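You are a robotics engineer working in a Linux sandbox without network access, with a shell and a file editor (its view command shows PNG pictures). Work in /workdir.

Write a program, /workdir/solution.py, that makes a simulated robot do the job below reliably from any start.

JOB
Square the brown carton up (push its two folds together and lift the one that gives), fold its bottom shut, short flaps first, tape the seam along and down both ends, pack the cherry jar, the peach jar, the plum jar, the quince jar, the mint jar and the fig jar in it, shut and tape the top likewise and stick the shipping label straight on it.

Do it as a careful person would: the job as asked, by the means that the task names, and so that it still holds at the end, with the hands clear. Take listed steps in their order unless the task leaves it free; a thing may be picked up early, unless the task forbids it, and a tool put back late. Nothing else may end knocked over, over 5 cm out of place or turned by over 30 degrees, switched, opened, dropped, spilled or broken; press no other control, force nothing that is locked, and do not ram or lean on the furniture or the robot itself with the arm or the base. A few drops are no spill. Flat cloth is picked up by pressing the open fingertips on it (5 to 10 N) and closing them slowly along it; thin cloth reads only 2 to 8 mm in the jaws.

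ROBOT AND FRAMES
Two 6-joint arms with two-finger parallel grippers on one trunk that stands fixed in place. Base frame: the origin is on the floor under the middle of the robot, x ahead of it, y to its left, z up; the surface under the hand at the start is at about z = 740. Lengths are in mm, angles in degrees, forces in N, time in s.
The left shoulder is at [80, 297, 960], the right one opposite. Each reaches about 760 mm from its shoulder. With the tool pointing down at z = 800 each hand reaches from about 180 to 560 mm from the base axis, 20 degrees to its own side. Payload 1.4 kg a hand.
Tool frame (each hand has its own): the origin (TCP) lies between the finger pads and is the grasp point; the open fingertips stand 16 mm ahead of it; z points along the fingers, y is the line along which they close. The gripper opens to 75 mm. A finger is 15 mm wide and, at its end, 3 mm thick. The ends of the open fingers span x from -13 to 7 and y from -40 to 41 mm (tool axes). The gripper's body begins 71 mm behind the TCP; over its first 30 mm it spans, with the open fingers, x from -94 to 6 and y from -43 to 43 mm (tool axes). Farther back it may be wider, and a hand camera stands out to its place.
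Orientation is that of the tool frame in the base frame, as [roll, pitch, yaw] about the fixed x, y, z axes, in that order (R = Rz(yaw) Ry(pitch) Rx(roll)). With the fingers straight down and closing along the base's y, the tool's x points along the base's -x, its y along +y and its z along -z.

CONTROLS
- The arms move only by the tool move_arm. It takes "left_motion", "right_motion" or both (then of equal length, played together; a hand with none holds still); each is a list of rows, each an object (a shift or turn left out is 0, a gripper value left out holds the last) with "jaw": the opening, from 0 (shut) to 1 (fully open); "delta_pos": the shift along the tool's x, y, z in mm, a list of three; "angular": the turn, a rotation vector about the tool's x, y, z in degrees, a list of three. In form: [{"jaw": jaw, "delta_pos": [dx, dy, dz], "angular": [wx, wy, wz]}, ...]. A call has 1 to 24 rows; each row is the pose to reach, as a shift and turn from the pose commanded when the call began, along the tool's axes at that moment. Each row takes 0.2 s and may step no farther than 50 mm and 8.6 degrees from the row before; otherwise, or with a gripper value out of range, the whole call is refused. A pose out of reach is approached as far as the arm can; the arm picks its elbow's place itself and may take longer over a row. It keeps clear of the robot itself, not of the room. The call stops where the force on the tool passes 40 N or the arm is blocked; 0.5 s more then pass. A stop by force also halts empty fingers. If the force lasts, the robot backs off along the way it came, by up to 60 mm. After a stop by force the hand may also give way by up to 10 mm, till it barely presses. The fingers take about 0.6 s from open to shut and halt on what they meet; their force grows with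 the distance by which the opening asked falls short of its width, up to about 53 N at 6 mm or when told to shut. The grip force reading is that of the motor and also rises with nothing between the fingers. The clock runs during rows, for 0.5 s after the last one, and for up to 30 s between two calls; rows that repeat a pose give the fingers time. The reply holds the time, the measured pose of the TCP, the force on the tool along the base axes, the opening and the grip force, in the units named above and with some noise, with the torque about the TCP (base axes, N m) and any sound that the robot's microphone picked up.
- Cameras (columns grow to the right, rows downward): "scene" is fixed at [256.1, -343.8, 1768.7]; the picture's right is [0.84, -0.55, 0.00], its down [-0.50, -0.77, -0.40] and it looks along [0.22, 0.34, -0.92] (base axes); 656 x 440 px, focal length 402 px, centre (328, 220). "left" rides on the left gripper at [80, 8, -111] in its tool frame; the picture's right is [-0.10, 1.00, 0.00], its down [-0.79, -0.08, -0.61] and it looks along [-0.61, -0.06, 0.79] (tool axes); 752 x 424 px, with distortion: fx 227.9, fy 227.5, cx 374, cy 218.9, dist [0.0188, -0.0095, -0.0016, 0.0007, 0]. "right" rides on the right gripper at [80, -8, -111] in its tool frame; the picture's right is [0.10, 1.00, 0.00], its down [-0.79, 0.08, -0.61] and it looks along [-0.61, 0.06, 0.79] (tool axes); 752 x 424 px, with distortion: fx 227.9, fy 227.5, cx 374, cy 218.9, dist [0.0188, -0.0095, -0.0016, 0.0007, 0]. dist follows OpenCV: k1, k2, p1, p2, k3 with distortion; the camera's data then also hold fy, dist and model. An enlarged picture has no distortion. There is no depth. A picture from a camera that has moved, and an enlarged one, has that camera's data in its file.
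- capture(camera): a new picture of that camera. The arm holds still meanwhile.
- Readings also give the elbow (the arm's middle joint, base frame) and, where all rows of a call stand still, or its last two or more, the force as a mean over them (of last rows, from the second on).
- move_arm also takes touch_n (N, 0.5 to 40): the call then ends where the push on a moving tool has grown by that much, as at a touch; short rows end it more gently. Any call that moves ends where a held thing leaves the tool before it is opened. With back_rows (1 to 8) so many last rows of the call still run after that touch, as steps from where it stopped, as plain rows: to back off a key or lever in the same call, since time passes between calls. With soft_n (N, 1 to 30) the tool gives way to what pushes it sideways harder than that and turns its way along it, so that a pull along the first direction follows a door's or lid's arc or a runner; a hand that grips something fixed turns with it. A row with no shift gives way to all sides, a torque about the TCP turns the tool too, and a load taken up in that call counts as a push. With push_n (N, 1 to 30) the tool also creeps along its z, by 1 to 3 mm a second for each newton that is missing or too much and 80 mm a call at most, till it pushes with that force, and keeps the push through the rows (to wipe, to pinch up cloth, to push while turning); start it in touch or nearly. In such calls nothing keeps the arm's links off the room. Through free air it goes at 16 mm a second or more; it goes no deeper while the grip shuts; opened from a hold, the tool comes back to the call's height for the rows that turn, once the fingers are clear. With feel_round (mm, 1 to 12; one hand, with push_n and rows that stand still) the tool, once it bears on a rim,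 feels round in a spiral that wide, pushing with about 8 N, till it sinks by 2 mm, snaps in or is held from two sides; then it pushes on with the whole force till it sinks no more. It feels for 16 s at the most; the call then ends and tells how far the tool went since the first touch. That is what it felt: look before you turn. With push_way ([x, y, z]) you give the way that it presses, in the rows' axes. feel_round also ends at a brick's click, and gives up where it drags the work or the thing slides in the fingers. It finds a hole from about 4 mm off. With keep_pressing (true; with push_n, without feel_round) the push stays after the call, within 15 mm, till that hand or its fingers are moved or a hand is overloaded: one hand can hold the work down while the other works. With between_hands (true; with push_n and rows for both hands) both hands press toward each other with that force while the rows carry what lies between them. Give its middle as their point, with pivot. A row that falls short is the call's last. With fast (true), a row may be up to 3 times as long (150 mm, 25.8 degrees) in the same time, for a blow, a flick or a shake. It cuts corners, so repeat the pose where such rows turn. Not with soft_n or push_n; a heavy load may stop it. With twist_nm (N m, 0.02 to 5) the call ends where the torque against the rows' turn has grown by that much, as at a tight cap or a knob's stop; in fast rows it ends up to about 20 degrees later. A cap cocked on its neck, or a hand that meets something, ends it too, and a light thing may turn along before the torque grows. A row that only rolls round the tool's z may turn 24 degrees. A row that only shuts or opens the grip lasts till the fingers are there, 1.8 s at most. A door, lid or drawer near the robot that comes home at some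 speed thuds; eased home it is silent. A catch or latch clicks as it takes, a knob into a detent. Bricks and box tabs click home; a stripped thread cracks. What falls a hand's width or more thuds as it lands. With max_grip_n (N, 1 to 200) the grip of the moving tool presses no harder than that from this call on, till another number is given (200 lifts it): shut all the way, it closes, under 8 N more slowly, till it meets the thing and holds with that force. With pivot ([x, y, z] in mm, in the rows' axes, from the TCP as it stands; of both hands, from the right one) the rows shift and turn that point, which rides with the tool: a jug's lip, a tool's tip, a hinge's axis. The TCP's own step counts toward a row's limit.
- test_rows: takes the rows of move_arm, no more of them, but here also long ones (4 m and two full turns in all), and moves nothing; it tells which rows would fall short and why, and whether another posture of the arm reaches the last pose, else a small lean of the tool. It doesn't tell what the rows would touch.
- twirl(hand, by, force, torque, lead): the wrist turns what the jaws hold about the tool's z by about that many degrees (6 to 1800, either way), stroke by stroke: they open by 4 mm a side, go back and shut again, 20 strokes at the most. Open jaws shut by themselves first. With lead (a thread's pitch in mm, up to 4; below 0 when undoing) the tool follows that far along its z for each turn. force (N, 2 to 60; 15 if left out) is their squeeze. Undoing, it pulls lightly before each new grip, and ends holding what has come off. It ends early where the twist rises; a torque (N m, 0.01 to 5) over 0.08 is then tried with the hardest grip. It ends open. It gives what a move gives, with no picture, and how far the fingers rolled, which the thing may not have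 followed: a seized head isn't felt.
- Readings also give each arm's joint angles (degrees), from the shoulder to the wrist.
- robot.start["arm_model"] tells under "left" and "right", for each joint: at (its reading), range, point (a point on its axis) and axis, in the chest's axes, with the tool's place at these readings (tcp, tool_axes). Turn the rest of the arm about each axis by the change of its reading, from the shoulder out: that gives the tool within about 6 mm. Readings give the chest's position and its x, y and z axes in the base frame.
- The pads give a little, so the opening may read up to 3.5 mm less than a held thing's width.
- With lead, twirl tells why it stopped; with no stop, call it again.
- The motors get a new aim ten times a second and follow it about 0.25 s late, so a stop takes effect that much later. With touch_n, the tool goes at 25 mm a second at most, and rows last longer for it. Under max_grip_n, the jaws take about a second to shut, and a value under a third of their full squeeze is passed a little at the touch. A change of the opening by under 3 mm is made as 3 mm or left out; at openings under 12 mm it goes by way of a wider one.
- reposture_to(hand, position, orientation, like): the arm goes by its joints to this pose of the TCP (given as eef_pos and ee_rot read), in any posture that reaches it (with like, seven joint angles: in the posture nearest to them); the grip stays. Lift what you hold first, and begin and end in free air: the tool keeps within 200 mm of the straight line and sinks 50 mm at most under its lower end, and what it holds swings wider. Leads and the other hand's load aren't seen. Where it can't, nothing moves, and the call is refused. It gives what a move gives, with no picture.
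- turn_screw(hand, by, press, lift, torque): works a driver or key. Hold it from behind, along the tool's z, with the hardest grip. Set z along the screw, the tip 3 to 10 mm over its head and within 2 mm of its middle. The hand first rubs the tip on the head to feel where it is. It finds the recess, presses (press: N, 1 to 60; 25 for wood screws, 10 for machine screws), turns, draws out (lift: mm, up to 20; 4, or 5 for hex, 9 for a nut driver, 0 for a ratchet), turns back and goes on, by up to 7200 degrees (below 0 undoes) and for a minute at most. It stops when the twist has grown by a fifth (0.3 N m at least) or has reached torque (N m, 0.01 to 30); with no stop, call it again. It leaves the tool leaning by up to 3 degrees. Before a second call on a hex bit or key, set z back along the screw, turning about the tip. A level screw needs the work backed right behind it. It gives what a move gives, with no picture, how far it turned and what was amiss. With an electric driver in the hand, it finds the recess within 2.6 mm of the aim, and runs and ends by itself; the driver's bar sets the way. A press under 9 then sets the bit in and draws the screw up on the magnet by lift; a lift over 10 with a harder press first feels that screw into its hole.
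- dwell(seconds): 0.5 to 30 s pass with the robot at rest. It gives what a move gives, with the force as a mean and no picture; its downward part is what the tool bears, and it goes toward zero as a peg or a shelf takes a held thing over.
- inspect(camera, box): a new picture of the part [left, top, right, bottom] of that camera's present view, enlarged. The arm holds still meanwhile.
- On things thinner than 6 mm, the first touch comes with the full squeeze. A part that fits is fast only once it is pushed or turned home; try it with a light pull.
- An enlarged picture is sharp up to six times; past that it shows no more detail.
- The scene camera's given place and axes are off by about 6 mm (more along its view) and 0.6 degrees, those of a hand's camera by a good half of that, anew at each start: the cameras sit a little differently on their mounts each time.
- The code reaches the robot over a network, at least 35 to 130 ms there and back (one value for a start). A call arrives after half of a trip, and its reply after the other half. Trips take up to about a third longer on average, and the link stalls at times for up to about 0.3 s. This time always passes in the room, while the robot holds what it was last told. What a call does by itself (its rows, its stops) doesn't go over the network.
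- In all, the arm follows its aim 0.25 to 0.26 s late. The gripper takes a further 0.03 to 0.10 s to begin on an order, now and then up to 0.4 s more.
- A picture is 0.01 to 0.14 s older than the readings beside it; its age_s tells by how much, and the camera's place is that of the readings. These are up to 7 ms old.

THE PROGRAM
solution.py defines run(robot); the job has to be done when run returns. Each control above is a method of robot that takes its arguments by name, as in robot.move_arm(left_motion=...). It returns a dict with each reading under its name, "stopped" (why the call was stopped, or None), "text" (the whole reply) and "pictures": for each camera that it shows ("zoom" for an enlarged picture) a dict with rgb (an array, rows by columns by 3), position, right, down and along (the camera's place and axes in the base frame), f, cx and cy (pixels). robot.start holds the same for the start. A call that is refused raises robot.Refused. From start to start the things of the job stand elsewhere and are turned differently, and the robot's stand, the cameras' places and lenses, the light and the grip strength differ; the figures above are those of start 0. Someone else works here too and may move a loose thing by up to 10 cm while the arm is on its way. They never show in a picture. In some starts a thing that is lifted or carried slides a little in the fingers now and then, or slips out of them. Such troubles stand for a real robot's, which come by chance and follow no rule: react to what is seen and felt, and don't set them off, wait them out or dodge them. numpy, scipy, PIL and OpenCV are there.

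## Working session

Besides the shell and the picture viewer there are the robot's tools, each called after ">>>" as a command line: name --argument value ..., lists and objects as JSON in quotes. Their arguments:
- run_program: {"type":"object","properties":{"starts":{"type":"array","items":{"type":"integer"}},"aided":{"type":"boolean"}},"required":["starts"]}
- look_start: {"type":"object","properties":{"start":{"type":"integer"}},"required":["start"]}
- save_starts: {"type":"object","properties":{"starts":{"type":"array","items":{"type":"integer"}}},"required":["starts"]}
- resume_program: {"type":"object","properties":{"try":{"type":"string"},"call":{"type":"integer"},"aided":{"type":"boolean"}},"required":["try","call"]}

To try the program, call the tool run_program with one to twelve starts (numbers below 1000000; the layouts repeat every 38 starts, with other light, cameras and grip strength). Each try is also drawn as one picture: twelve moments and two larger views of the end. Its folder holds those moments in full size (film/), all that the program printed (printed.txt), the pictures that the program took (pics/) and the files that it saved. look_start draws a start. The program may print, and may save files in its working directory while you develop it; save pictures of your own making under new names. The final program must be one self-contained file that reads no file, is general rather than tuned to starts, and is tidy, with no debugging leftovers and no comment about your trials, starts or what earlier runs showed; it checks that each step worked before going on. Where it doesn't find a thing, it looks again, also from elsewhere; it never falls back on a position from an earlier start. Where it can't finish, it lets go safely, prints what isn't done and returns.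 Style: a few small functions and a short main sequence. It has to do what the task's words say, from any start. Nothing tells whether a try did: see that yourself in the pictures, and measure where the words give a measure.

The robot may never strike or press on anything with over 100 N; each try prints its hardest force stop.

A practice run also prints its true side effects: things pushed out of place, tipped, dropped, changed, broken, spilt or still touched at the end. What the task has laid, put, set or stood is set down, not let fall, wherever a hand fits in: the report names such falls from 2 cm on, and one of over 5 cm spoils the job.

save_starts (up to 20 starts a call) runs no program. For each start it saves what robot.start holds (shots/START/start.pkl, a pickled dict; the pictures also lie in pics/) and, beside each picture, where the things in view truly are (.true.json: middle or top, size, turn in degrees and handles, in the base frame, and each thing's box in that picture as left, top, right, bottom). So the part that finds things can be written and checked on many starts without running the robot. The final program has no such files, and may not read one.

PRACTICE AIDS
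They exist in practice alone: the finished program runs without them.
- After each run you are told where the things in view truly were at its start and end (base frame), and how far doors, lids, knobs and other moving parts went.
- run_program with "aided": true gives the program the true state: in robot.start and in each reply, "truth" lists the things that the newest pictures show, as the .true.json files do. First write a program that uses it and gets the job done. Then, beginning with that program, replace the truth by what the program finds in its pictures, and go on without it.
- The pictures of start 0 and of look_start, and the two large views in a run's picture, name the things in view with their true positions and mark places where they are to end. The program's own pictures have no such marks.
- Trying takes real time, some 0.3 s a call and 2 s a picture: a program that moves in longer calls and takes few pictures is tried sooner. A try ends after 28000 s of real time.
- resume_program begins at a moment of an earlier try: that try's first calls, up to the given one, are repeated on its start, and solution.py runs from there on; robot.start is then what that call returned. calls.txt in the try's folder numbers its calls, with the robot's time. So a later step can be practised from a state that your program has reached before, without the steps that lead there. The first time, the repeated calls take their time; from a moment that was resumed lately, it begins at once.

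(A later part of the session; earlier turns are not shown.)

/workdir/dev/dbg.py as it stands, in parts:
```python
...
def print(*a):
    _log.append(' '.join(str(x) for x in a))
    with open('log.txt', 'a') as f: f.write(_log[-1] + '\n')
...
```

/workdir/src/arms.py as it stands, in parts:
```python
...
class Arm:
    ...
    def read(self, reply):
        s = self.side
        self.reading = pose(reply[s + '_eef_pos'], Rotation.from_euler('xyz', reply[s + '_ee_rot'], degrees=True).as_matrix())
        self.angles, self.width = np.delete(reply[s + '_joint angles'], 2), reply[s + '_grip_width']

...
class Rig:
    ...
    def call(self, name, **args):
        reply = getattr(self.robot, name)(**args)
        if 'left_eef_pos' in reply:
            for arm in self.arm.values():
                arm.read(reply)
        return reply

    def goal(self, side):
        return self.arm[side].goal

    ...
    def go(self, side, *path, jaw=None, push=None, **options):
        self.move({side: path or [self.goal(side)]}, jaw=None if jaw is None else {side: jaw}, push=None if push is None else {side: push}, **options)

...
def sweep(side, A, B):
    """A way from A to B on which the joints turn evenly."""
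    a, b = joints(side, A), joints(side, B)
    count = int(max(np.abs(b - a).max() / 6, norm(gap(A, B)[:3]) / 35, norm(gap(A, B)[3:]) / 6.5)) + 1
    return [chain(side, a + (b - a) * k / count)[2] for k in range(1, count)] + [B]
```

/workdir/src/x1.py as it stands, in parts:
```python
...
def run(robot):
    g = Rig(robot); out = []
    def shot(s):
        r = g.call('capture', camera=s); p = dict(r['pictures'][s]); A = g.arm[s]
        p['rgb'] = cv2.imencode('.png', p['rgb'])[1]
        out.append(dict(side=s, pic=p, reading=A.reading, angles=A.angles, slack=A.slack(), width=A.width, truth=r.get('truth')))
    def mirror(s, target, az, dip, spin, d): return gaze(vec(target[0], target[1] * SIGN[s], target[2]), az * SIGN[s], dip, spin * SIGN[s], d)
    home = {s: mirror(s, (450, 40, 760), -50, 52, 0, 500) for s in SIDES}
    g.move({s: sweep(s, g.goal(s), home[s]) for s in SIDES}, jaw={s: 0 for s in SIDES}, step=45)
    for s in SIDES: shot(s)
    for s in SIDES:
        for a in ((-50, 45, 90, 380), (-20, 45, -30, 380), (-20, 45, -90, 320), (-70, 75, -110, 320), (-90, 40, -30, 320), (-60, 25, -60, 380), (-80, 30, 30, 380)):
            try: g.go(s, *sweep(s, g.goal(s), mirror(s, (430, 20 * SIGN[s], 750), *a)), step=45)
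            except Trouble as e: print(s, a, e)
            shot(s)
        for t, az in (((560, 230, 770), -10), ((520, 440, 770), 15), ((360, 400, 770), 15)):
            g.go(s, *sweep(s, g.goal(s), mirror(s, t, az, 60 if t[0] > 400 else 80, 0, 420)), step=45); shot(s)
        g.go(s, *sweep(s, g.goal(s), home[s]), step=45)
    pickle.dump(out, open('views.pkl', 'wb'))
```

```bash
cd /workdir/dev; cat s1.py s2.py s4.py; cat b.py l.sh m.py dbg.py
```

```text
L, R = SIDES
def held(p, Rm, local=(0, 0, 16)):
    return pose(np.asarray(p, float) - Rm @ vec(*local), Rm)
def sc(deg):
    return np.sin(np.radians(deg)), np.cos(np.radians(deg))

def square(g, x0, yl, yl2):
    RL = lambda t: rot(X,-t)@rot(Y,-5)@DOWN
    RR = lambda t: rot(X,t)@rot(Y,-20)@DOWN
    def stop(y, z=744, t=34): return held((x0, y, z), RL(t))
    def hook(y, z, t): return held((x0, y, z), RR(t), (0, -22.5, 16))
    def corner(th, y, t, deep):
        s, c = sc(th)
        return hook(y-220-150*c-3*s, 743+(150+8)*s-deep, t)
    def both(l, r, f, down, **o): return g.move({L:l, R:r}, push={L:(0,-f*.6,-down),R:(0,f,0)}, **o)
    def shove(y, z, t): return held((x0, y, z), RR(t))
    def arc(th, t, deep):
        s, c = sc(th)
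        return shove(yl+6-220-150*c-3*s-4, 743+150*s-deep, t)
    g.move({L: stop(yl+9, 860, 32), R: shove(yl-380, 860, 5)}, jaw={L:0,R:0})
    g.move({L: stop(yl+9, 741, 32), R: shove(yl-380, 742, 5)}, step=15); show(g)
    l0 = stop(yl+9, 740, 32)
    both(l0, shove(yl-368, 742, 5), 8, 10, step=3); show(g,'in')
    both(l0, shove(yl-365, 790, 5), 10, 10, step=8); show(g,'lift')
    both([l0]*3, [shove(yl-362, 792, 8)]*3, 25, 15); show(g,'load'); snap(g,'a0'); angles(g)
    both(l0, shove(yl-360, 796, 20), 25, 15, swing=3); show(g,'pop'); snap(g,'a0'); angles(g)
    both(l0, shove(yl-358, 800, 30), 25, 15, swing=3); show(g,'pop'); snap(g,'a1'); angles(g)
    both(l0, [arc(a, 30, 3) for a in (26,30,35,40)], 6, 8); show(g,40); snap(g,'a2'); angles(g)
    both(l0, [arc(a, 30, 3+(a-40)*.2) for a in range(45,86,5)], 3, 6); show(g,85); snap(g,'a2b'); angles(g)
    both(l0, [arc(a, 30, 3+(a-40)*.2) for a in range(75,24,-10)]+[moved(arc(25,25,0),(0,-20,0)), moved(arc(25,20,0),(0,-20,40))], 0, 3); show(g,25); snap(g,'a2c'); angles(g)
    g.go(R, moved(corner(25, yl+6, 24, 0),(0,-20,35)), jaw=45)
    g.go(R, moved(corner(25, yl+6, 24, 0),(0,-20,-10)), corner(25, yl+6, 24, 8)); show(g,'V')
    both([stop(yl+9, 740, 32)], [corner(30+10*k, yl+6, 24, 8+k) for k in range(0,7)], 3, 0, step=12); show(g,90); snap(g,'a2d'); angles(g)
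    both([stop(yl+9, 745, 34), stop(yl2+3, 745, 34)], [corner(90, yl+6, 24, 14), corner(90, yl2, 24, 14)], 3, 0, step=12); show(g,90); snap(g,'a3'); angles(g)
    mark(g,'d0')
    def press(th, t):
        s, c = sc(th)
        return held((x0, yl2-220-150*c+42, 746+150*s), RR(t), (0, 24, 16))
    g.go(R, press(93, 20), push=(0,2,-10), step=5); show(g,'press'); snap(g,'a4'); angles(g)
    g.go(L, moved(g.goal(L),(0,30,5)), stop(yl2+130, 900), stop(yl2+160, 960), push=(0,0,0)); snap(g,'a5'); angles(g)
    g.go(R, *[press(a, 20-(a-90)*.4) for a in range(95,151,5)], step=8); show(g,150); snap(g,'a6'); angles(g)
    mark(g,'d60')
    g.go(R, *[press(a, 20-(a-90)*.4) for a in range(145,99,-5)], step=8, push=(0,0,-6)); show(g,100); snap(g,'a7'); angles(g)
    g.go(R, press(92, 19), moved(press(90, 19),(0,0,10)),  moved(press(90, 19),(0,-10,60)), step=8, push=(0,0,0))
L, R = SIDES
def held(p, Rm, local=(0, 0, 16)):
    return pose(np.asarray(p, float) - Rm @ vec(*local), Rm)
def sc(deg):
    return np.sin(np.radians(deg)), np.cos(np.radians(deg))
def lying(C):
    return C @ pose((0, 0, 78.5), np.column_stack([Y, Z, X]))
def rested(B):
    corners = at(B, [(i * 113, j * 78.5, k * 121.3) for i in (-1, 1) for j in (-1, 1) for k in (-1, 1)])
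    return moved(B, (0, 0, TABLE - corners[:, 2].min()))

def square(g, C, shift, goal):
    """C: frame on the table under the front wall's middle, x along the tube toward its top, y toward the left fold."""
    E = 42
    skew = lambda e: rot(Y, e) @ rot(Z, 22) @ frame(X, -Y)
    Rr = skew(E)
    way = lambda *v: C[:3, :3] @ vec(*v)
    def stop(y, z, t=32): return C @ held((-15, y, z), rot(X, -t) @ DOWN)
    def hook(x, z, jaw=22): return C @ held((x, -150, z), Rr, (7, jaw / 2, 16))
    def flap(th, dy=0, e=E):
        s, c = sc(th)
        return C @ held(vec(-46, dy - 150 * c, 5.3 + 150 * s) + rot(Y, e) @ vec(-48, 0, 0), skew(e))
    hold = lambda z: C @ held((0, 20, z), rot(X, -25) @ rot(Y, -10) @ DOWN)
    g.move({L: hold(120), R: hook(-135, 120)}, jaw={L: 0, R: 22})
    g.move({L: hold(10), R: hook(-135, 3.5)}, push={L: (0, 0, -5)}, step=20); g.go(L, push=(0, 0, -15)); show(g)
    g.go(R, hook(-114, 3.5), step=5); show(g, 'at'); snap(g, 'a0', R)
    g.go(R, hook(-114, 17), hook(-100, 26), hook(-88, 34), step=4); show(g, 'in'); snap(g, 'a1', R)
    g.go(R, flap(2), jaw=0, step=3, hold=2); show(g, 'pinch'); snap(g, 'a2'); angles(g)
    mark(g, 'pinch')
    g.go(L, hold(40), stop(119, 30), stop(119, 0), push=(0, 0, 0), step=15); g.go(L, push=(0, 0, -8))
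    g.go(R, flap(2, 6), push=way(0, 6, 0), step=3)
    g.go(R, *[flap(a, 6) for a in range(5, 31, 3)]); show(g, 30); snap(g, 'a3'); angles(g)
    g.go(R, *[flap(a, 6) for a in range(35, 91, 5)], push=way(0, 3, 0)); show(g, 90); snap(g, 'a4'); angles(g)
    g.move({L: [stop(119, 5), stop(113 + shift, 5)], R: [flap(90, 6), flap(90, shift)]}, push={L: way(0, -3, 0)}, step=12); show(g, 'over'); snap(g, 'a5'); angles(g)
    g.go(R, flap(95, shift), push=way(0, 2, -8), step=4)
    g.go(L, stop(143 + shift, 10), stop(240 + shift, 160), stop(270 + shift, 190), push=(0, 0, 0)); snap(g, 'a6'); angles(g)
    g.go(R, *[flap(a, shift) for a in range(100, 151, 5)], push=(0, 0, -5)); show(g, 150); snap(g, 'a7'); angles(g)
    g.go(R, *[flap(a, shift) for a in range(145, 89, -5)], push=(0, 0, 0)); show(g, 90); truebox(g, 'a8')
    mark(g, 'square')
    B0 = lying(C @ pose((0, shift, 0)))
    grip = lambda e: inv(B0) @ flap(90, shift, e)
    def stage(s, yaw, e):
        return rested(pose(B0[:3, 3] + s * (goal[:3, 3] - B0[:3, 3]), rot(Z, yaw) @ rot(C[:3, 1], 90 * s) @ B0[:3, :3])) @ grip(e)
    g.go(R, *[stage(s, 0, E - (E + 12) * s) for s in np.linspace(.1, 1, 10)], step=15); show(g, 'up'); truebox(g, 'a9')
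    g.go(R, *[moved(stage(1, -110 * s, -12 + 12 * s), (0, 0, 3)) for s in np.linspace(.1, 1, 10)], stage(1, -110, 3), step=15); truebox(g, 'b0')
    g.grip(R, 30); g.shift(R, (0, 0, 50))
L, R = SIDES
HALF = vec(113.5, 78.5, 121.3)
def held(p, Rm, local=(0, 0, 16)):
    return pose(np.asarray(p, float) - Rm @ vec(*local), Rm)
def sc(deg):
    return np.sin(np.radians(deg)), np.cos(np.radians(deg))
def rested(B, half=HALF):
    return moved(B, (0, 0, TABLE - B[2, 3] + np.abs(B[2, :3]) @ half))
def stand(g, B, end, yaw, skew=45):
    def grip(e, back=0):
        F = pose((0, 76.5, -46), rot(X, e))
        Rm = rot(Y, skew) @ frame(Z, -X)
        return F @ pose(vec(-20, 0, -42) - back * Rm[:, 2], Rm)
    g.move({R: [moved(B @ grip(40, 60), (0, 0, 30)), moved(B @ grip(28, 65), (0, 0, -25))]}, jaw={R: 75}); show(g)
    g.go(R, moved(B @ grip(25), (0, 0, -8)), step=12); g.go(R, B @ grip(25), jaw=0, hold=3); show(g, 'pinch'); snap(g, 'p0'); angles(g)
    def stage(s, yaw, e):
        return rested(pose(B[:3, 3] + s * (end - B[:3, 3]), rot(Z, yaw) @ rot(B[:3, 0], 90 * s) @ B[:3, :3])) @ grip(e)
    g.go(R, *[stage(s, 0, 25 - 25 * s) for s in np.linspace(.1, .5, 5)], step=15); show(g, 'half'); snap(g, 'p1'); angles(g)
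    g.go(R, *[stage(s, 0, 25 - 25 * s) for s in np.linspace(.6, 1, 5)], step=15); show(g, 'up'); truebox(g, 'p2')
    g.go(R, *[moved(stage(1, yaw * s, 0), (0, 0, 3)) for s in np.linspace(.1, 1, 10)], stage(1, yaw, 0), step=15); show(g); truebox(g, 'p3')
    g.grip(R, 30); g.shift(R, -60 * g.goal(R)[:3, 2])

SG = {L: 1, R: -1}
def ready(s): return held((330, 190 * SG[s], 1040), frame((.55, -.25 * SG[s], -.8), -X))
def carry(g, W, W2, axis_side):
    """pinch the long flap on the given side of W and take the box to W2"""
    def grip(up): return held((0, 76.5 * axis_side, 121 - 30 + up), frame((np.sin(np.radians(35)) * -axis_side * 0 + .45, 0, -.9), -X), (0, 0, 0))
    G = lambda up: held((0, -76.5, 88 + up), frame((.6, 0, -.8), -X), (0, 0, 0))
    g.go(R, W @ G(70), jaw=40); g.go(R, W @ G(0), step=15); g.grip(R, 0); show(g, 'pinch')
    g.go(R, *[moved(between(W, W2, s), (0, 0, 4)) @ G(0) for s in np.linspace(0, 1, 8)], W2 @ G(0), step=15)
    g.grip(R, 30); g.shift(R, (0, 0, 65))
def longs(g, W, u=-10):
    def tipat(s, ang, off=0, r=57):
        si, co = sc(ang)
        p = (u, SG[s] * (75 - r * si + (3.5 + off) * co), 46 + r * co + (3.5 + off) * si)
        return W @ held(p, rot(X, -SG[s] * np.interp(ang, (0, 90), (28, 32))) @ rot(Y, -12) @ DOWN, (0, 0, 16))
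    def both(angs, F=0, **k):
        si, co = sc(angs[-1])
        g.move({s: [tipat(s, a, **k) for a in angs] for s in SIDES}, step=10, push={s: W[:3, :3] @ vec(0, -SG[s] * co, -si) * F for s in SIDES})
    g.move({s: [moved(tipat(s, 0, off=25), (0, 0, 50)), tipat(s, 0, off=15)] for s in SIDES}, jaw={L: 0, R: 0}); show(g)
    both([0])
    for a in (15, 30, 45, 60, 75, 90):
        both([a - 7, a], 9); show(g, a); snap(g, f'f{a}'); angles(g)
        if np.linalg.norm(g.arm[L].load()) > 22: return
    g.call('dwell', seconds=10)
    both([75, 60, 45], 0); both([40], 0, off=30)
    g.move({s: ready(s) for s in SIDES})

GRIP = pose((0, 0, 0), DOWN)
ROLLER = vec(232, -33, 8)
def take_gun(g, G):
    """G: frame on the handle at the height of the grip, x toward the roller"""
    g.go(R, G @ pose((0, 0, 110)) @ GRIP, jaw=60); g.go(R, G @ GRIP, step=15); show(g, 'at gun', [R]); g.grip(R, 0); show(g, 'held', [R]); print(g.arm[R].lag())
    g.go(R, G @ pose((0, 0, 80)) @ GRIP, step=10); show(g, 'lifted', [R]); print(g.arm[R].lag()); snapat(g, 'lifted', at(G, (100, 0, 80)), 170)
#!/usr/bin/env python3
"""b.py parts... [@run:mark]  -> ../solution.py"""
import sys, glob, base64, pickle
src=''; state=''
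for a in sys.argv[1:]:
    if a.startswith('@'):
        r,m=a[1:].split(':')
        d=glob.glob(f'/workdir/runs/{int(r):03d}_*')[0]
        raw=open(f'{d}/mark_{m}.pkl','rb').read()
        state=base64.b64encode(raw).decode()
        import pickletools
        print('try',d.split('/')[-1],[l for l in open(d+'/log.txt') if l.startswith(f'== mark {m} ')])
    else: src+=open(f'/workdir/dev/{a}.py').read()
open('/workdir/solution.py','w').write(src+f'\nSTATE = {state!r}\n')
compile(src,'solution','exec')
#!/bin/bash
# l.sh cols scale globs : log + montage of the newest run
d=$(ls -d /workdir/runs/* | tail -1); n=$(basename $d | cut -d_ -f1); echo $d
if [ "$(cat /tmp/lastrun 2>/dev/null)" == "$d" ]; then echo "no new run"; python3 -c "
import cv2,numpy as np; cv2.imwrite('/workdir/pics/a.png',np.zeros((20,20,3),np.uint8))"; exit; fi
echo $d > /tmp/lastrun; cut -c1-230 $d/log.txt; grep -A12 Traceback $d/printed.txt
[ -n "$1" ] && /workdir/dev/m.py $((10#$n)) "$@"
#!/usr/bin/env python3
"""m.py run cols scale names... -> pics/a.png"""
import sys,glob,cv2,numpy as np,os
a=sys.argv[1].split('_'); d=sorted(glob.glob(f'/workdir/runs/{int(a[0]):03d}_*'+(f'start{a[1]}' if a[1:] else '')))[0]; cols=int(sys.argv[2]); sc=float(sys.argv[3])
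fs=[]
for n in sys.argv[4:]: fs+=sorted(glob.glob(f'{d}/{n}.png'))
ims=[]
for f in fs:
    im=cv2.imread(f); im=cv2.resize(im,None,fx=sc,fy=sc,interpolation=cv2.INTER_AREA if sc<1 else cv2.INTER_CUBIC)
    cv2.putText(im,os.path.basename(f)[:-4],(4,16),0,0.55,(0,255,255),2); ims.append(im)
h=max(i.shape[0] for i in ims); w=max(i.shape[1] for i in ims)
rows=(len(ims)+cols-1)//cols
out=np.zeros((rows*h,cols*w,3),np.uint8)
for k,i in enumerate(ims): out[k//cols*h:k//cols*h+i.shape[0],k%cols*w:k%cols*w+i.shape[1]]=i
cv2.imwrite('/workdir/pics/a.png',out); print(out.shape)

import pickle, base64, json
np.set_printoptions(precision=1, suppress=True, linewidth=200)
def truth(g):
    return {t['name'].replace('brown carton ', ''): t for t in g.now.get('truth', [])}
def show(g, tag='', sides=SIDES):
    out = f'[{g.n} {g.now["time_s"]:.0f}s] {tag}'
    for s in sides:
        A = g.arm[s]; T = A.true(); d = gap(A.goal, T)
        out += f' | {s[0]} {T[:3,3].round()} off {d[:3].round()} r{d[3:].round()} P{A.load().round()} w{A.width}'
    print(out.replace('. ', ' ').replace('.]', ']').replace('  ', ' ').replace('  ', ' ').replace('[ ', '['))
def angles(g, *more):
    t = truth(g)
    print('      ', ' '.join(sorted(''.join(w[0] for w in k.split()) + ':%.0f' % v['now'] for k, v in t.items() if 'now' in v)), [(k[:3], v.get('centre'), v.get('yaw'), v.get('tilt')) for k, v in t.items() if k in ('brown carton',) + more])
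def snap(g, name, cam='scene', box=None):
    r = g.call('capture', camera=cam) if box is None else g.call('inspect', camera=cam, box=[int(v) for v in box])
    p = r['pictures'][cam if box is None else 'zoom']
    if 'truth' in r: g.now = dict(g.now, truth=r['truth'])
    cv2.imwrite(f'{name}.png', p['rgb'][:, :, ::-1])
    pickle.dump(dict(pic=p, now={k: v for k, v in g.now.items() if k != 'pictures'}, arm={s: dict(a.__dict__) for s, a in g.arm.items()}), open(f'{name}.pkl', 'wb'))
    return p
def mark(g, name, **extra):
    st = {k: v for k, v in g.__dict__.items() if k not in ('robot', 'now', 'arm')}; st['_arm'] = {s: a.__dict__ for s, a in g.arm.items()}
    pickle.dump((st, extra), open(f'mark_{name}.pkl', 'wb'))
    print(f'== mark {name} call {g.n}')
def restore(robot):
    g = Rig(robot)
    if not STATE: g.scene0 = {k: v for k, v in robot.start['pictures']['scene'].items() if k != 'rgb'}
    if STATE:
        st, extra = pickle.loads(base64.b64decode(STATE))
        for s, d in st.pop('_arm').items(): g.arm[s].__dict__.update(d)
        g.__dict__.update(st)
        return g, extra
    for k, (p, f) in CAL.items():
        if np.linalg.norm(g.scene0['position'] - p) < 3:
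            for s in SIDES: g.arm[s].fault = np.array(f[s]); g.arm[s].goal = g.arm[s].true()
    return g, {}

import builtins
_log = []
def print(*a):
    _log.append(' '.join(str(x) for x in a))
    with open('log.txt', 'a') as f: f.write(_log[-1] + '\n')
def proj(p, P):
    d = np.asarray(P, float) - p['position']
    return np.stack([p['cx'] + p['f'] * (d @ p['right']) / (d @ p['along']), p['cy'] + p['f'] * (d @ p['down']) / (d @ p['along'])], -1)
def snapat(g, name, P, r, sc=None):
    sc = sc or g.scene0
    u, v = proj(sc, P); h = r * sc['f'] / np.linalg.norm(P - sc['position'])
    return snap(g, name, 'scene', [max(0, u - 1.49 * h), max(0, v - h), min(655, u + 1.49 * h), min(439, v + h)])

NOM = {'left wall': (111.5,0,0), 'right wall': (-111.5,0,0), 'front wall': (0,-76.5,0), 'back wall': (0,76.5,0)}
for _w in list(NOM):
    for _e, _s in (('top', 1), ('bottom', -1)):
        NOM[_w.split()[0] + f' {_e} flap'] = NOM[_w][:2] + (_s * (42 if _w[0] in 'lr' else 46),)
def truebox(g, name='t'):
    snap(g, name); t = truth(g); t['front wall'] = t['brown carton']
    a = np.array([NOM[k] for k in NOM if k in t], float); b = np.array([t[k]['pivot' if 'flap' in k else 'centre'] for k in NOM if k in t])
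    Rm = Rotation.align_vectors(b - b.mean(0), a - a.mean(0))[0].as_matrix()
    B = pose(b.mean(0) - Rm @ a.mean(0), Rm)
    angles(g); print('       box', B[:3, 3], 'x', (B[:3, 0] * 100).round(), 'z', (B[:3, 2] * 100).round())
    return B
def sync(g, s):
    A = g.arm[s]; T = A.reading
    r = g.call('reposture_to', hand=s, position=T[:3, 3].tolist(), orientation=Rotation.from_matrix(T[:3, :3]).as_euler('xyz', degrees=True).tolist())
    A.told = T; A.q = joints(s, T); A.drift = np.zeros(6); A.push = np.zeros(3); A.goal = A.true()
    print('sync', s, gap(T, A.reading))
def resync(g):
    for s in SIDES:
        g.arm[s].read(g.robot.start); sync(g, s)
def upper(B):
    """frame at the centre of the box, z up, x along seam pointing away from robot (or left)"""
    x = unit(B[:3, 0] * (1, 1, 0)); x = x * np.sign(x[0] - 0.6 * x[1])
    return pose(B[:3, 3], np.column_stack([x, np.cross(Z, x), Z]))
def probe(g, s, *Ts):
    rows = [inv(g.arm[s].told) @ T for T in Ts]
    r = g.call('test_rows', **{s + '_motion': [{'delta_pos': D[:3, 3].tolist(), 'angular': rotvec(D[:3, :3]).tolist()} for D in rows]})
    return r['text'].replace('\n', ' ')[:200]
```

```bash
cd /workdir/src; python3 - <<'E'
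s=open('x1.py').read()
s=s.replace("""        for t, az in (((560, 230, 770), -10), ((520, 440, 770), 15), ((360, 400, 770), 15)):
            g.go(s, *sweep(s, g.goal(s), mirror(s, t, az, 60 if t[0] > 400 else 80, 0, 420)), step=45); shot(s)""","""        for t, az, dip, d in (((560, 230, 770), -10, 52, 400), ((520, 440, 770), 15, 52, 400), ((360, 400, 770), 15, 58, 350)):
            g.go(s, *sweep(s, g.goal(s), mirror(s, t, az, dip, 0, d)), step=45); shot(s)""")
s=s.replace("    pickle.dump(out","    print(g.call('dwell', seconds=0.5)['time_s'])\n    pickle.dump(out")
open('x1.py','w').write(s)
E
cat geo.py arms.py x1.py > ../solution.py; python3 -c "compile(open('../solution.py').read(),'s','exec')"
```

```text
(no output)
```

>>> run_program --starts '[0,4,8,9,14,16,19,20,26,28,31,34]' --aided true

```text
start 0: the program ran to its end; ended at 78 s after 46 calls; force stops 0; side effects: none; picture: runs/058_start0/film.png
truly, at the start (base frame, mm): cherry jar middle [309.0, 326.0, 770.0], turned 97.0 degrees; brown carton inside top [446.0, 82.0, 818.0], turned -100.0 degrees; peach jar middle [533.0, 352.0, 770.0], turned -122.0 degrees; plum jar middle [638.0, 96.0, 770.0], turned 178.0 degrees; quince jar middle [450.0, 271.0, 770.0], turned -102.0 degrees; mint jar middle [346.0, 230.0, 770.0], turned -161.0 degrees; fig jar middle [637.0, 280.0, 770.0], turned -55.0 degrees; shipping label middle [539.0, -456.0, 815.0], turned -91.0 degrees; brown carton back bottom flap middle [376.0, -58.0, 751.0], turned to 0.0 degrees (shut 90.0, open 0.0); brown carton front bottom flap middle [402.0, 90.0, 742.0], turned to 0.0 degrees (shut 90.0, open 0.0); brown carton back wall middle [458.0, -72.0, 751.0], turned to 178.0 degrees (shut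 90.0, open 0.0); brown carton left bottom flap middle [412.0, 124.0, 748.0], turned to 0.0 degrees (shut 90.0, open 0.0); brown carton left wall middle [491.0, 110.0, 748.0], turned to 2.0 degrees (shut 90.0, open 0.0); brown carton back top flap middle [541.0, -87.0, 751.0], turned to 0.0 degrees (shut 90.0, open 0.0); brown carton front top flap middle [567.0, 60.0, 742.0], turned to 0.0 degrees (shut 90.0, open 0.0); brown carton left top flap middle [570.0, 96.0, 748.0], turned to 0.0 degrees (shut 90.0, open 0.0)
truly, at the end (base frame, mm): brown carton middle [485.0, 75.0, 742.0], turned -100.0 degrees; cherry jar middle [309.0, 326.0, 770.0], turned 97.0 degrees; brown carton inside top [446.0, 82.0, 818.0], turned -100.0 degrees; peach jar middle [533.0, 352.0, 770.0], turned -122.0 degrees; plum jar middle [638.0, 96.0, 770.0], turned 178.0 degrees; quince jar middle [450.0, 271.0, 770.0], turned -102.0 degrees; mint jar middle [346.0, 230.0, 770.0], turned -161.0 degrees; fig jar middle [637.0, 280.0, 770.0], turned -55.0 degrees; shipping label middle [539.0, -456.0, 815.0], turned -91.0 degrees; brown carton left bottom flap middle [412.0, 124.0, 748.0], turned to 0.0 degrees (shut 90.0, open 0.0); brown carton right bottom flap middle [374.0, -93.0, 744.0], turned to -0.0 degrees (shut 90.0, open 0.0); brown carton back bottom flap middle [376.0, -58.0, 751.0], turned to 0.0 degrees (shut 90.0, open 0.0); brown carton front bottom flap middle [402.0, 90.0, 742.0], turned to 0.0 degrees (shut 90.0, open 0.0); brown carton right wall middle [452.0, -107.0, 744.0], turned to 2.0 degrees (shut 90.0, open 0.0); brown carton back wall middle [458.0, -72.0, 751.0], turned to 178.0 degrees (shut 90.0, open 0.0); brown carton left wall middle [491.0, 110.0,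 748.0], turned to 2.0 degrees (shut 90.0, open 0.0)
truly, parts that move: brown carton back bottom flap turns from 90 (shut) to 0 (open) degrees: 0 at the start, 0 to 0 on the way, 0 at the end; brown carton front bottom flap turns from 90 (shut) to 0 (open) degrees: 0 at the start, 0 to 0 on the way, 0 at the end; brown carton back wall turns from 90 (shut) to 0 (open) degrees: 178 at the start, 178 to 178 on the way, 178 at the end; brown carton left bottom flap turns from 90 (shut) to 0 (open) degrees: 0 at the start, 0 to 0 on the way, 0 at the end; brown carton left wall turns from 90 (shut) to 0 (open) degrees: 2 at the start, 2 to 2 on the way, 2 at the end; brown carton back top flap turns from 90 (shut) to 0 (open) degrees: 0 at the start, 0 to 0 on the way, 0 at the end; brown carton front top flap turns from 90 (shut) to 0 (open) degrees: 0 at the start, 0 to 0 on the way, 0 at the end; brown carton left top flap turns from 90 (shut) to 0 (open) degrees: 0 at the start, 0 to 0 on the way, 0 at the end
78.3

start 4: the program ran to its end; ended at 80 s after 46 calls; force stops 0; side effects: none; picture: runs/058_start4/film.png
truly, at the start (base frame, mm): brown carton middle [436.0, 45.0, 742.0], turned -55.0 degrees; cherry jar middle [490.0, 330.0, 770.0], turned -144.0 degrees; brown carton inside top [403.0, 22.0, 818.0], turned -55.0 degrees; peach jar middle [540.0, 233.0, 770.0], turned 13.0 degrees; plum jar middle [691.0, 268.0, 770.0], turned 31.0 degrees; quince jar middle [385.0, 285.0, 770.0], turned -116.0 degrees; mint jar middle [656.0, 369.0, 770.0], turned 45.0 degrees; fig jar middle [555.0, 477.0, 770.0], turned 37.0 degrees; shipping label middle [576.0, -488.0, 815.0], turned -86.0 degrees; brown carton left bottom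 flap middle [350.0, 28.0, 748.0], turned to 0.0 degrees (shut 90.0, open 0.0); brown carton front bottom flap middle [367.0, -3.0, 742.0], turned to 0.0 degrees (shut 90.0, open 0.0); brown carton left wall middle [416.0, 73.0, 748.0], turned to 2.0 degrees (shut 90.0, open 0.0); brown carton back bottom flap middle [452.0, -126.0, 751.0], turned to 0.0 degrees (shut 90.0, open 0.0); brown carton left top flap middle [482.0, 119.0, 748.0], turned to 0.0 degrees (shut 90.0, open 0.0); brown carton back wall middle [521.0, -79.0, 751.0], turned to 178.0 degrees (shut 90.0, open 0.0); brown carton front top flap middle [505.0, 92.0, 742.0], turned to 0.0 degrees (shut 90.0, open 0.0)
truly, at the end (base frame, mm): brown carton middle [436.0, 45.0, 742.0], turned -55.0 degrees; cherry jar middle [490.0, 330.0, 770.0], turned -144.0 degrees; brown carton inside top [403.0, 22.0, 818.0], turned -55.0 degrees; peach jar middle [540.0, 233.0, 770.0], turned 13.0 degrees; plum jar middle [691.0, 268.0, 770.0], turned 31.0 degrees; quince jar middle [385.0, 285.0, 770.0], turned -116.0 degrees; mint jar middle [656.0, 369.0, 770.0], turned 45.0 degrees; fig jar middle [555.0, 477.0, 770.0], turned 37.0 degrees; shipping label middle [576.0, -488.0, 815.0], turned -86.0 degrees; brown carton left wall middle [416.0, 73.0, 748.0], turned to 2.0 degrees (shut 90.0, open 0.0); brown carton back bottom flap middle [452.0, -126.0, 751.0], turned to 0.0 degrees (shut 90.0, open 0.0); brown carton left bottom flap middle [350.0, 28.0, 748.0], turned to 0.0 degrees (shut 90.0, open 0.0); brown carton left top flap middle [482.0, 119.0, 748.0], turned to 0.0 degrees (shut 90.0, open 0.0); brown carton front bottom flap middle [367.0, -3.0, 742.0], turned to 0.0 degrees (shut 90.0, open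 0.0); brown carton front top flap middle [505.0, 92.0, 742.0], turned to 0.0 degrees (shut 90.0, open 0.0); brown carton back wall middle [521.0, -79.0, 751.0], turned to 178.0 degrees (shut 90.0, open 0.0)
truly, parts that move: brown carton left bottom flap turns from 90 (shut) to 0 (open) degrees: 0 at the start, 0 to 0 on the way, 0 at the end; brown carton front bottom flap turns from 90 (shut) to 0 (open) degrees: 0 at the start, 0 to 0 on the way, 0 at the end; brown carton left wall turns from 90 (shut) to 0 (open) degrees: 2 at the start, 2 to 2 on the way, 2 at the end; brown carton back bottom flap turns from 90 (shut) to 0 (open) degrees: 0 at the start, 0 to 0 on the way, 0 at the end; brown carton left top flap turns from 90 (shut) to 0 (open) degrees: 0 at the start, 0 to 0 on the way, 0 at the end; brown carton back wall turns from 90 (shut) to 0 (open) degrees: 178 at the start, 178 to 178 on the way, 178 at the end; brown carton front top flap turns from 90 (shut) to 0 (open) degrees: 0 at the start, 0 to 0 on the way, 0 at the end; brown carton back top flap turns from 90 (shut) to 0 (open) degrees: 0 at the start, 0 to 0 on the way, 0 at the end
80.4

start 8: the program ran to its end; ended at 79 s after 46 calls; force stops 0; side effects: none; picture: runs/058_start8/film.png
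truly, at the start (base frame, mm): cherry jar middle [548.0, 13.0, 770.0], turned -78.0 degrees; brown carton inside top [335.0, 46.0, 818.0], turned -115.0 degrees; peach jar middle [298.0, 292.0, 770.0], turned 44.0 degrees; plum jar middle [507.0, 294.0, 770.0], turned -38.0 degrees; quince jar middle [449.0, 408.0, 770.0], turned 94.0 degrees; mint jar middle [486.0, 205.0, 770.0], turned 135.0 degrees; fig jar middle [577.0, 154.0, 770.0], turned 100.0 degrees; shipping label middle [557.0, -515.0, 815.0], turned -94.0 degrees; brown carton back bottom flap middle [233.0, -71.0, 751.0], turned to 0.0 degrees (shut 90.0, open 0.0); brown carton back wall middle [309.0, -106.0, 751.0], turned to 178.0 degrees (shut 90.0, open 0.0); brown carton left bottom flap middle [313.0, 95.0, 748.0], turned to 0.0 degrees (shut 90.0, open 0.0); brown carton front bottom flap middle [295.0, 65.0, 742.0], turned to 0.0 degrees (shut 90.0, open 0.0); brown carton left wall middle [386.0, 62.0, 748.0], turned to 2.0 degrees (shut 90.0, open 0.0); brown carton back top flap middle [385.0, -141.0, 751.0], turned to 0.0 degrees (shut 90.0, open 0.0); brown carton front top flap middle [447.0, -5.0, 742.0], turned to 0.0 degrees (shut 90.0, open 0.0); brown carton left top flap middle [459.0, 29.0, 748.0], turned to 0.0 degrees (shut 90.0, open 0.0)
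truly, at the end (base frame, mm): brown carton middle [371.0, 30.0, 742.0], turned -115.0 degrees; cherry jar middle [548.0, 13.0, 770.0], turned -78.0 degrees; brown carton inside top [335.0, 46.0, 818.0], turned -115.0 degrees; peach jar middle [298.0, 292.0, 770.0], turned 44.0 degrees; plum jar middle [507.0, 294.0, 770.0], turned -38.0 degrees; quince jar middle [449.0, 408.0, 770.0], turned 94.0 degrees; mint jar middle [486.0, 205.0, 770.0], turned 135.0 degrees; fig jar middle [577.0, 154.0, 770.0], turned 100.0 degrees; shipping label middle [557.0, -515.0, 815.0], turned -94.0 degrees; brown carton back top flap middle [385.0, -141.0, 751.0], turned to 0.0 degrees (shut 90.0, open 0.0); brown carton back wall middle [309.0, -106.0, 751.0], turned to 178.0 degrees (shut 90.0, open 0.0); brown carton left bottom flap middle [313.0, 95.0, 748.0], turned to 0.0 degrees (shut 90.0, open 0.0); red tape gun middle [415.0, -311.0, 769.0], turned 16.0 degrees; brown carton back bottom flap middle [233.0, -71.0, 751.0], turned to 0.0 degrees (shut 90.0, open 0.0); brown carton left wall middle [386.0, 62.0, 748.0], turned to 2.0 degrees (shut 90.0, open 0.0); brown carton front bottom flap middle [295.0, 65.0, 742.0], turned to 0.0 degrees (shut 90.0, open 0.0)
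truly, parts that move: brown carton back bottom flap turns from 90 (shut) to 0 (open) degrees: 0 at the start, 0 to 0 on the way, 0 at the end; brown carton back wall turns from 90 (shut) to 0 (open) degrees: 178 at the start, 178 to 178 on the way, 178 at the end; brown carton left bottom flap turns from 90 (shut) to 0 (open) degrees: 0 at the start, 0 to 0 on the way, 0 at the end; brown carton front bottom flap turns from 90 (shut) to 0 (open) degrees: 0 at the start, 0 to 0 on the way, 0 at the end; brown carton left wall turns from 90 (shut) to 0 (open) degrees: 2 at the start, 2 to 2 on the way, 2 at the end; brown carton back top flap turns from 90 (shut) to 0 (open) degrees: 0 at the start, 0 to 0 on the way, 0 at the end; brown carton front top flap turns from 90 (shut) to 0 (open) degrees: 0 at the start, 0 to 0 on the way, 0 at the end; brown carton left top flap turns from 90 (shut) to 0 (open) degrees: 0 at the start, 0 to 0 on the way, 0 at the end
79.3

start 9: the program ran to its end; ended at 80 s after 46 calls; force stops 0; side effects: none; picture: runs/058_start9/film.png
truly, at the start (base frame, mm): brown carton middle [508.0, 115.0, 742.0], turned -87.0 degrees; cherry jar middle [434.0, 298.0, 770.0], turned 159.0 degrees; brown carton inside top [468.0, 113.0, 818.0], turned -87.0 degrees; peach jar middle [330.0, 244.0, 770.0], turned -130.0 degrees; plum jar middle [525.0, 525.0, 770.0], turned -178.0 degrees; quince jar middle [695.0, 195.0, 770.0], turned 15.0 degrees; mint jar middle [350.0, 395.0, 770.0], turned -92.0 degrees; fig jar middle [594.0, 511.0, 770.0], turned -88.0 degrees; shipping label middle [552.0, -402.0, 815.0], turned -97.0 degrees; brown carton back bottom flap middle [433.0, -39.0, 751.0], turned to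 0.0 degrees (shut 90.0, open 0.0); brown carton right bottom flap middle [439.0, -74.0, 744.0], turned to -0.0 degrees (shut 90.0, open 0.0); brown carton front bottom flap middle [424.0, 110.0, 742.0], turned to 0.0 degrees (shut 90.0, open 0.0); brown carton left bottom flap middle [426.0, 146.0, 748.0], turned to 0.0 degrees (shut 90.0, open 0.0); brown carton back wall middle [516.0, -35.0, 751.0], turned to 178.0 degrees (shut 90.0, open 0.0); brown carton left wall middle [506.0, 150.0, 748.0], turned to 2.0 degrees (shut 90.0, open 0.0); brown carton back top flap middle [600.0, -30.0, 751.0], turned to 0.0 degrees (shut 90.0, open 0.0)
truly, at the end (base frame, mm): brown carton middle [508.0, 115.0, 742.0], turned -87.0 degrees; cherry jar middle [434.0, 298.0, 770.0], turned 159.0 degrees; brown carton inside top [468.0, 113.0, 818.0], turned -87.0 degrees; peach jar middle [330.0, 244.0, 770.0], turned -130.0 degrees; plum jar middle [525.0, 525.0, 770.0], turned -178.0 degrees; quince jar middle [695.0, 195.0, 770.0], turned 15.0 degrees; mint jar middle [350.0, 395.0, 770.0], turned -92.0 degrees; fig jar middle [594.0, 511.0, 770.0], turned -88.0 degrees; shipping label middle [552.0, -402.0, 815.0], turned -97.0 degrees; brown carton left bottom flap middle [426.0, 146.0, 748.0], turned to 0.0 degrees (shut 90.0, open 0.0); brown carton front bottom flap middle [424.0, 110.0, 742.0], turned to 0.0 degrees (shut 90.0, open 0.0); brown carton right bottom flap middle [439.0, -74.0, 744.0], turned to -0.0 degrees (shut 90.0, open 0.0); brown carton back bottom flap middle [433.0, -39.0, 751.0], turned to 0.0 degrees (shut 90.0, open 0.0); brown carton left wall middle [506.0, 150.0, 748.0], turned to 2.0 degrees (shut 90.0, open 0.0); red tape gun middle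 [546.0, -250.0, 769.0], turned 7.0 degrees; brown carton back wall middle [516.0, -35.0, 751.0], turned to 178.0 degrees (shut 90.0, open 0.0)
truly, parts that move: brown carton back bottom flap turns from 90 (shut) to 0 (open) degrees: 0 at the start, 0 to 0 on the way, 0 at the end; brown carton right bottom flap turns from 90 (shut) to 0 (open) degrees: -0 at the start, -0 to -0 on the way, -0 at the end; brown carton front bottom flap turns from 90 (shut) to 0 (open) degrees: 0 at the start, 0 to 0 on the way, 0 at the end; brown carton left bottom flap turns from 90 (shut) to 0 (open) degrees: 0 at the start, 0 to 0 on the way, 0 at the end; brown carton back wall turns from 90 (shut) to 0 (open) degrees: 178 at the start, 178 to 178 on the way, 178 at the end; brown carton left wall turns from 90 (shut) to 0 (open) degrees: 2 at the start, 2 to 2 on the way, 2 at the end; brown carton back top flap turns from 90 (shut) to 0 (open) degrees: 0 at the start, 0 to 0 on the way, 0 at the end; brown carton left top flap turns from 90 (shut) to 0 (open) degrees: 0 at the start, 0 to 0 on the way, 0 at the end
80.1

start 14: the program ran to its end; ended at 81 s after 46 calls; force stops 0; side effects: none; picture: runs/058_start14/film.png
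truly, at the start (base frame, mm): brown carton middle [332.0, 53.0, 742.0], turned -79.0 degrees; cherry jar middle [409.0, 270.0, 770.0], turned 40.0 degrees; brown carton inside top [293.0, 46.0, 818.0], turned -79.0 degrees; peach jar middle [606.0, 425.0, 770.0], turned -115.0 degrees; plum jar middle [633.0, -5.0, 770.0], turned 128.0 degrees; quince jar middle [518.0, 222.0, 770.0], turned -172.0 degrees; mint jar middle [617.0, 77.0, 770.0], turned 6.0 degrees; fig jar middle [440.0, 419.0, 770.0], turned -155.0 degrees; shipping label middle [544.0, -447.0, 815.0], turned -103.0 degrees; red tape gun middle [484.0, -282.0, 769.0], turned 9.0 degrees; label feeder middle [570.0, -453.0, 777.0], turned -103.0 degrees; brown carton right bottom flap middle [288.0, -144.0, 744.0], turned to -0.0 degrees (shut 90.0, open 0.0); brown carton right wall middle [366.0, -129.0, 744.0], turned to 2.0 degrees (shut 90.0, open 0.0); brown carton back bottom flap middle [277.0, -110.0, 751.0], turned to 0.0 degrees (shut 90.0, open 0.0); brown carton back wall middle [360.0, -94.0, 751.0], turned to 178.0 degrees (shut 90.0, open 0.0); brown carton right top flap middle [445.0, -114.0, 744.0], turned to -0.0 degrees (shut 90.0, open 0.0)
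truly, at the end (base frame, mm): brown carton middle [332.0, 53.0, 742.0], turned -79.0 degrees; cherry jar middle [409.0, 270.0, 770.0], turned 40.0 degrees; brown carton inside top [293.0, 46.0, 818.0], turned -79.0 degrees; peach jar middle [606.0, 425.0, 770.0], turned -115.0 degrees; plum jar middle [633.0, -5.0, 770.0], turned 128.0 degrees; quince jar middle [518.0, 222.0, 770.0], turned -172.0 degrees; mint jar middle [617.0, 77.0, 770.0], turned 6.0 degrees; fig jar middle [440.0, 419.0, 770.0], turned -155.0 degrees; shipping label middle [544.0, -447.0, 815.0], turned -103.0 degrees; brown carton back bottom flap middle [277.0, -110.0, 751.0], turned to 0.0 degrees (shut 90.0, open 0.0); brown carton left wall middle [325.0, 87.0, 748.0], turned to 2.0 degrees (shut 90.0, open 0.0); brown carton back wall middle [360.0, -94.0, 751.0], turned to 178.0 degrees (shut 90.0, open 0.0); brown carton left top flap middle [404.0, 102.0, 748.0], turned to 0.0 degrees (shut 90.0, open 0.0); brown carton left bottom flap middle [247.0, 73.0, 748.0], turned to 0.0 degrees (shut 90.0, open 0.0); brown carton back top flap middle [442.0, -79.0, 751.0], turned to 0.0 degrees (shut 90.0, open 0.0); brown carton front top flap middle [414.0, 68.0, 742.0], turned to 0.0 degrees (shut 90.0, open 0.0)
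truly, parts that move: brown carton right bottom flap turns from 90 (shut) to 0 (open) degrees: -0 at the start, -0 to -0 on the way, -0 at the end; brown carton right wall turns from 90 (shut) to 0 (open) degrees: 2 at the start, 2 to 2 on the way, 2 at the end; brown carton back bottom flap turns from 90 (shut) to 0 (open) degrees: 0 at the start, 0 to 0 on the way, 0 at the end; brown carton back wall turns from 90 (shut) to 0 (open) degrees: 178 at the start, 178 to 178 on the way, 178 at the end; brown carton right top flap turns from 90 (shut) to 0 (open) degrees: -0 at the start, -0 to -0 on the way, -0 at the end; brown carton left wall turns from 90 (shut) to 0 (open) degrees: 2 at the start, 2 to 2 on the way, 2 at the end; brown carton left top flap turns from 90 (shut) to 0 (open) degrees: 0 at the start, 0 to 0 on the way, 0 at the end; brown carton left bottom flap turns from 90 (shut) to 0 (open) degrees: 0 at the start, 0 to 0 on the way, 0 at the end
81.4

start 16: the program ran to its end; ended at 78 s after 46 calls; force stops 0; side effects: none; picture: runs/058_start16/film.png
truly, at the start (base frame, mm): brown carton middle [460.0, 21.0, 742.0], turned -96.0 degrees; cherry jar middle [511.0, 303.0, 770.0], turned -140.0 degrees; brown carton inside top [421.0, 25.0, 818.0], turned -96.0 degrees; peach jar middle [561.0, 182.0, 770.0], turned 13.0 degrees; plum jar middle [716.0, 39.0, 770.0], turned 118.0 degrees; quince jar middle [619.0, 299.0, 770.0], turned -37.0 degrees; mint jar middle [698.0, 206.0, 770.0], turned 126.0 degrees; fig jar middle [468.0, 186.0, 770.0], turned 0.0 degrees; shipping label middle [751.0, -509.0, 815.0], turned -107.0 degrees; brown carton back bottom flap middle [362.0, -120.0, 751.0], turned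 to 0.0 degrees (shut 90.0, open 0.0); brown carton back wall middle [446.0, -128.0, 751.0], turned to 178.0 degrees (shut 90.0, open 0.0); brown carton front bottom flap middle [377.0, 29.0, 742.0], turned to 0.0 degrees (shut 90.0, open 0.0); brown carton left bottom flap middle [384.0, 64.0, 748.0], turned to 0.0 degrees (shut 90.0, open 0.0); brown carton back top flap middle [529.0, -136.0, 751.0], turned to 0.0 degrees (shut 90.0, open 0.0); brown carton left wall middle [464.0, 56.0, 748.0], turned to 2.0 degrees (shut 90.0, open 0.0); brown carton front top flap middle [544.0, 13.0, 742.0], turned to 0.0 degrees (shut 90.0, open 0.0)
truly, at the end (base frame, mm): brown carton middle [460.0, 21.0, 742.0], turned -96.0 degrees; cherry jar middle [511.0, 303.0, 770.0], turned -140.0 degrees; brown carton inside top [421.0, 25.0, 818.0], turned -96.0 degrees; peach jar middle [561.0, 182.0, 770.0], turned 13.0 degrees; plum jar middle [716.0, 39.0, 770.0], turned 118.0 degrees; quince jar middle [619.0, 299.0, 770.0], turned -37.0 degrees; mint jar middle [698.0, 206.0, 770.0], turned 126.0 degrees; fig jar middle [468.0, 186.0, 770.0], turned 0.0 degrees; shipping label middle [751.0, -509.0, 815.0], turned -107.0 degrees; brown carton back bottom flap middle [362.0, -120.0, 751.0], turned to 0.0 degrees (shut 90.0, open 0.0); brown carton right bottom flap middle [363.0, -155.0, 744.0], turned to -0.0 degrees (shut 90.0, open 0.0); brown carton back wall middle [446.0, -128.0, 751.0], turned to 178.0 degrees (shut 90.0, open 0.0); brown carton left bottom flap middle [384.0, 64.0, 748.0], turned to 0.0 degrees (shut 90.0, open 0.0); brown carton front bottom flap middle [377.0, 29.0, 742.0], turned to 0.0 degrees (shut 90.0, open 0.0); brown carton left wall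 middle [464.0, 56.0, 748.0], turned to 2.0 degrees (shut 90.0, open 0.0); brown carton back top flap middle [529.0, -136.0, 751.0], turned to 0.0 degrees (shut 90.0, open 0.0)
truly, parts that move: brown carton back bottom flap turns from 90 (shut) to 0 (open) degrees: 0 at the start, 0 to 0 on the way, 0 at the end; brown carton back wall turns from 90 (shut) to 0 (open) degrees: 178 at the start, 178 to 178 on the way, 178 at the end; brown carton front bottom flap turns from 90 (shut) to 0 (open) degrees: 0 at the start, 0 to 0 on the way, 0 at the end; brown carton left bottom flap turns from 90 (shut) to 0 (open) degrees: 0 at the start, 0 to 0 on the way, 0 at the end; brown carton back top flap turns from 90 (shut) to 0 (open) degrees: 0 at the start, 0 to 0 on the way, 0 at the end; brown carton left wall turns from 90 (shut) to 0 (open) degrees: 2 at the start, 2 to 2 on the way, 2 at the end; brown carton front top flap turns from 90 (shut) to 0 (open) degrees: 0 at the start, 0 to 0 on the way, 0 at the end; brown carton left top flap turns from 90 (shut) to 0 (open) degrees: 0 at the start, 0 to 0 on the way, 0 at the end
78.2

start 19: the program ran to its end; ended at 80 s after 46 calls; force stops 0; side effects: none; picture: runs/058_start19/film.png
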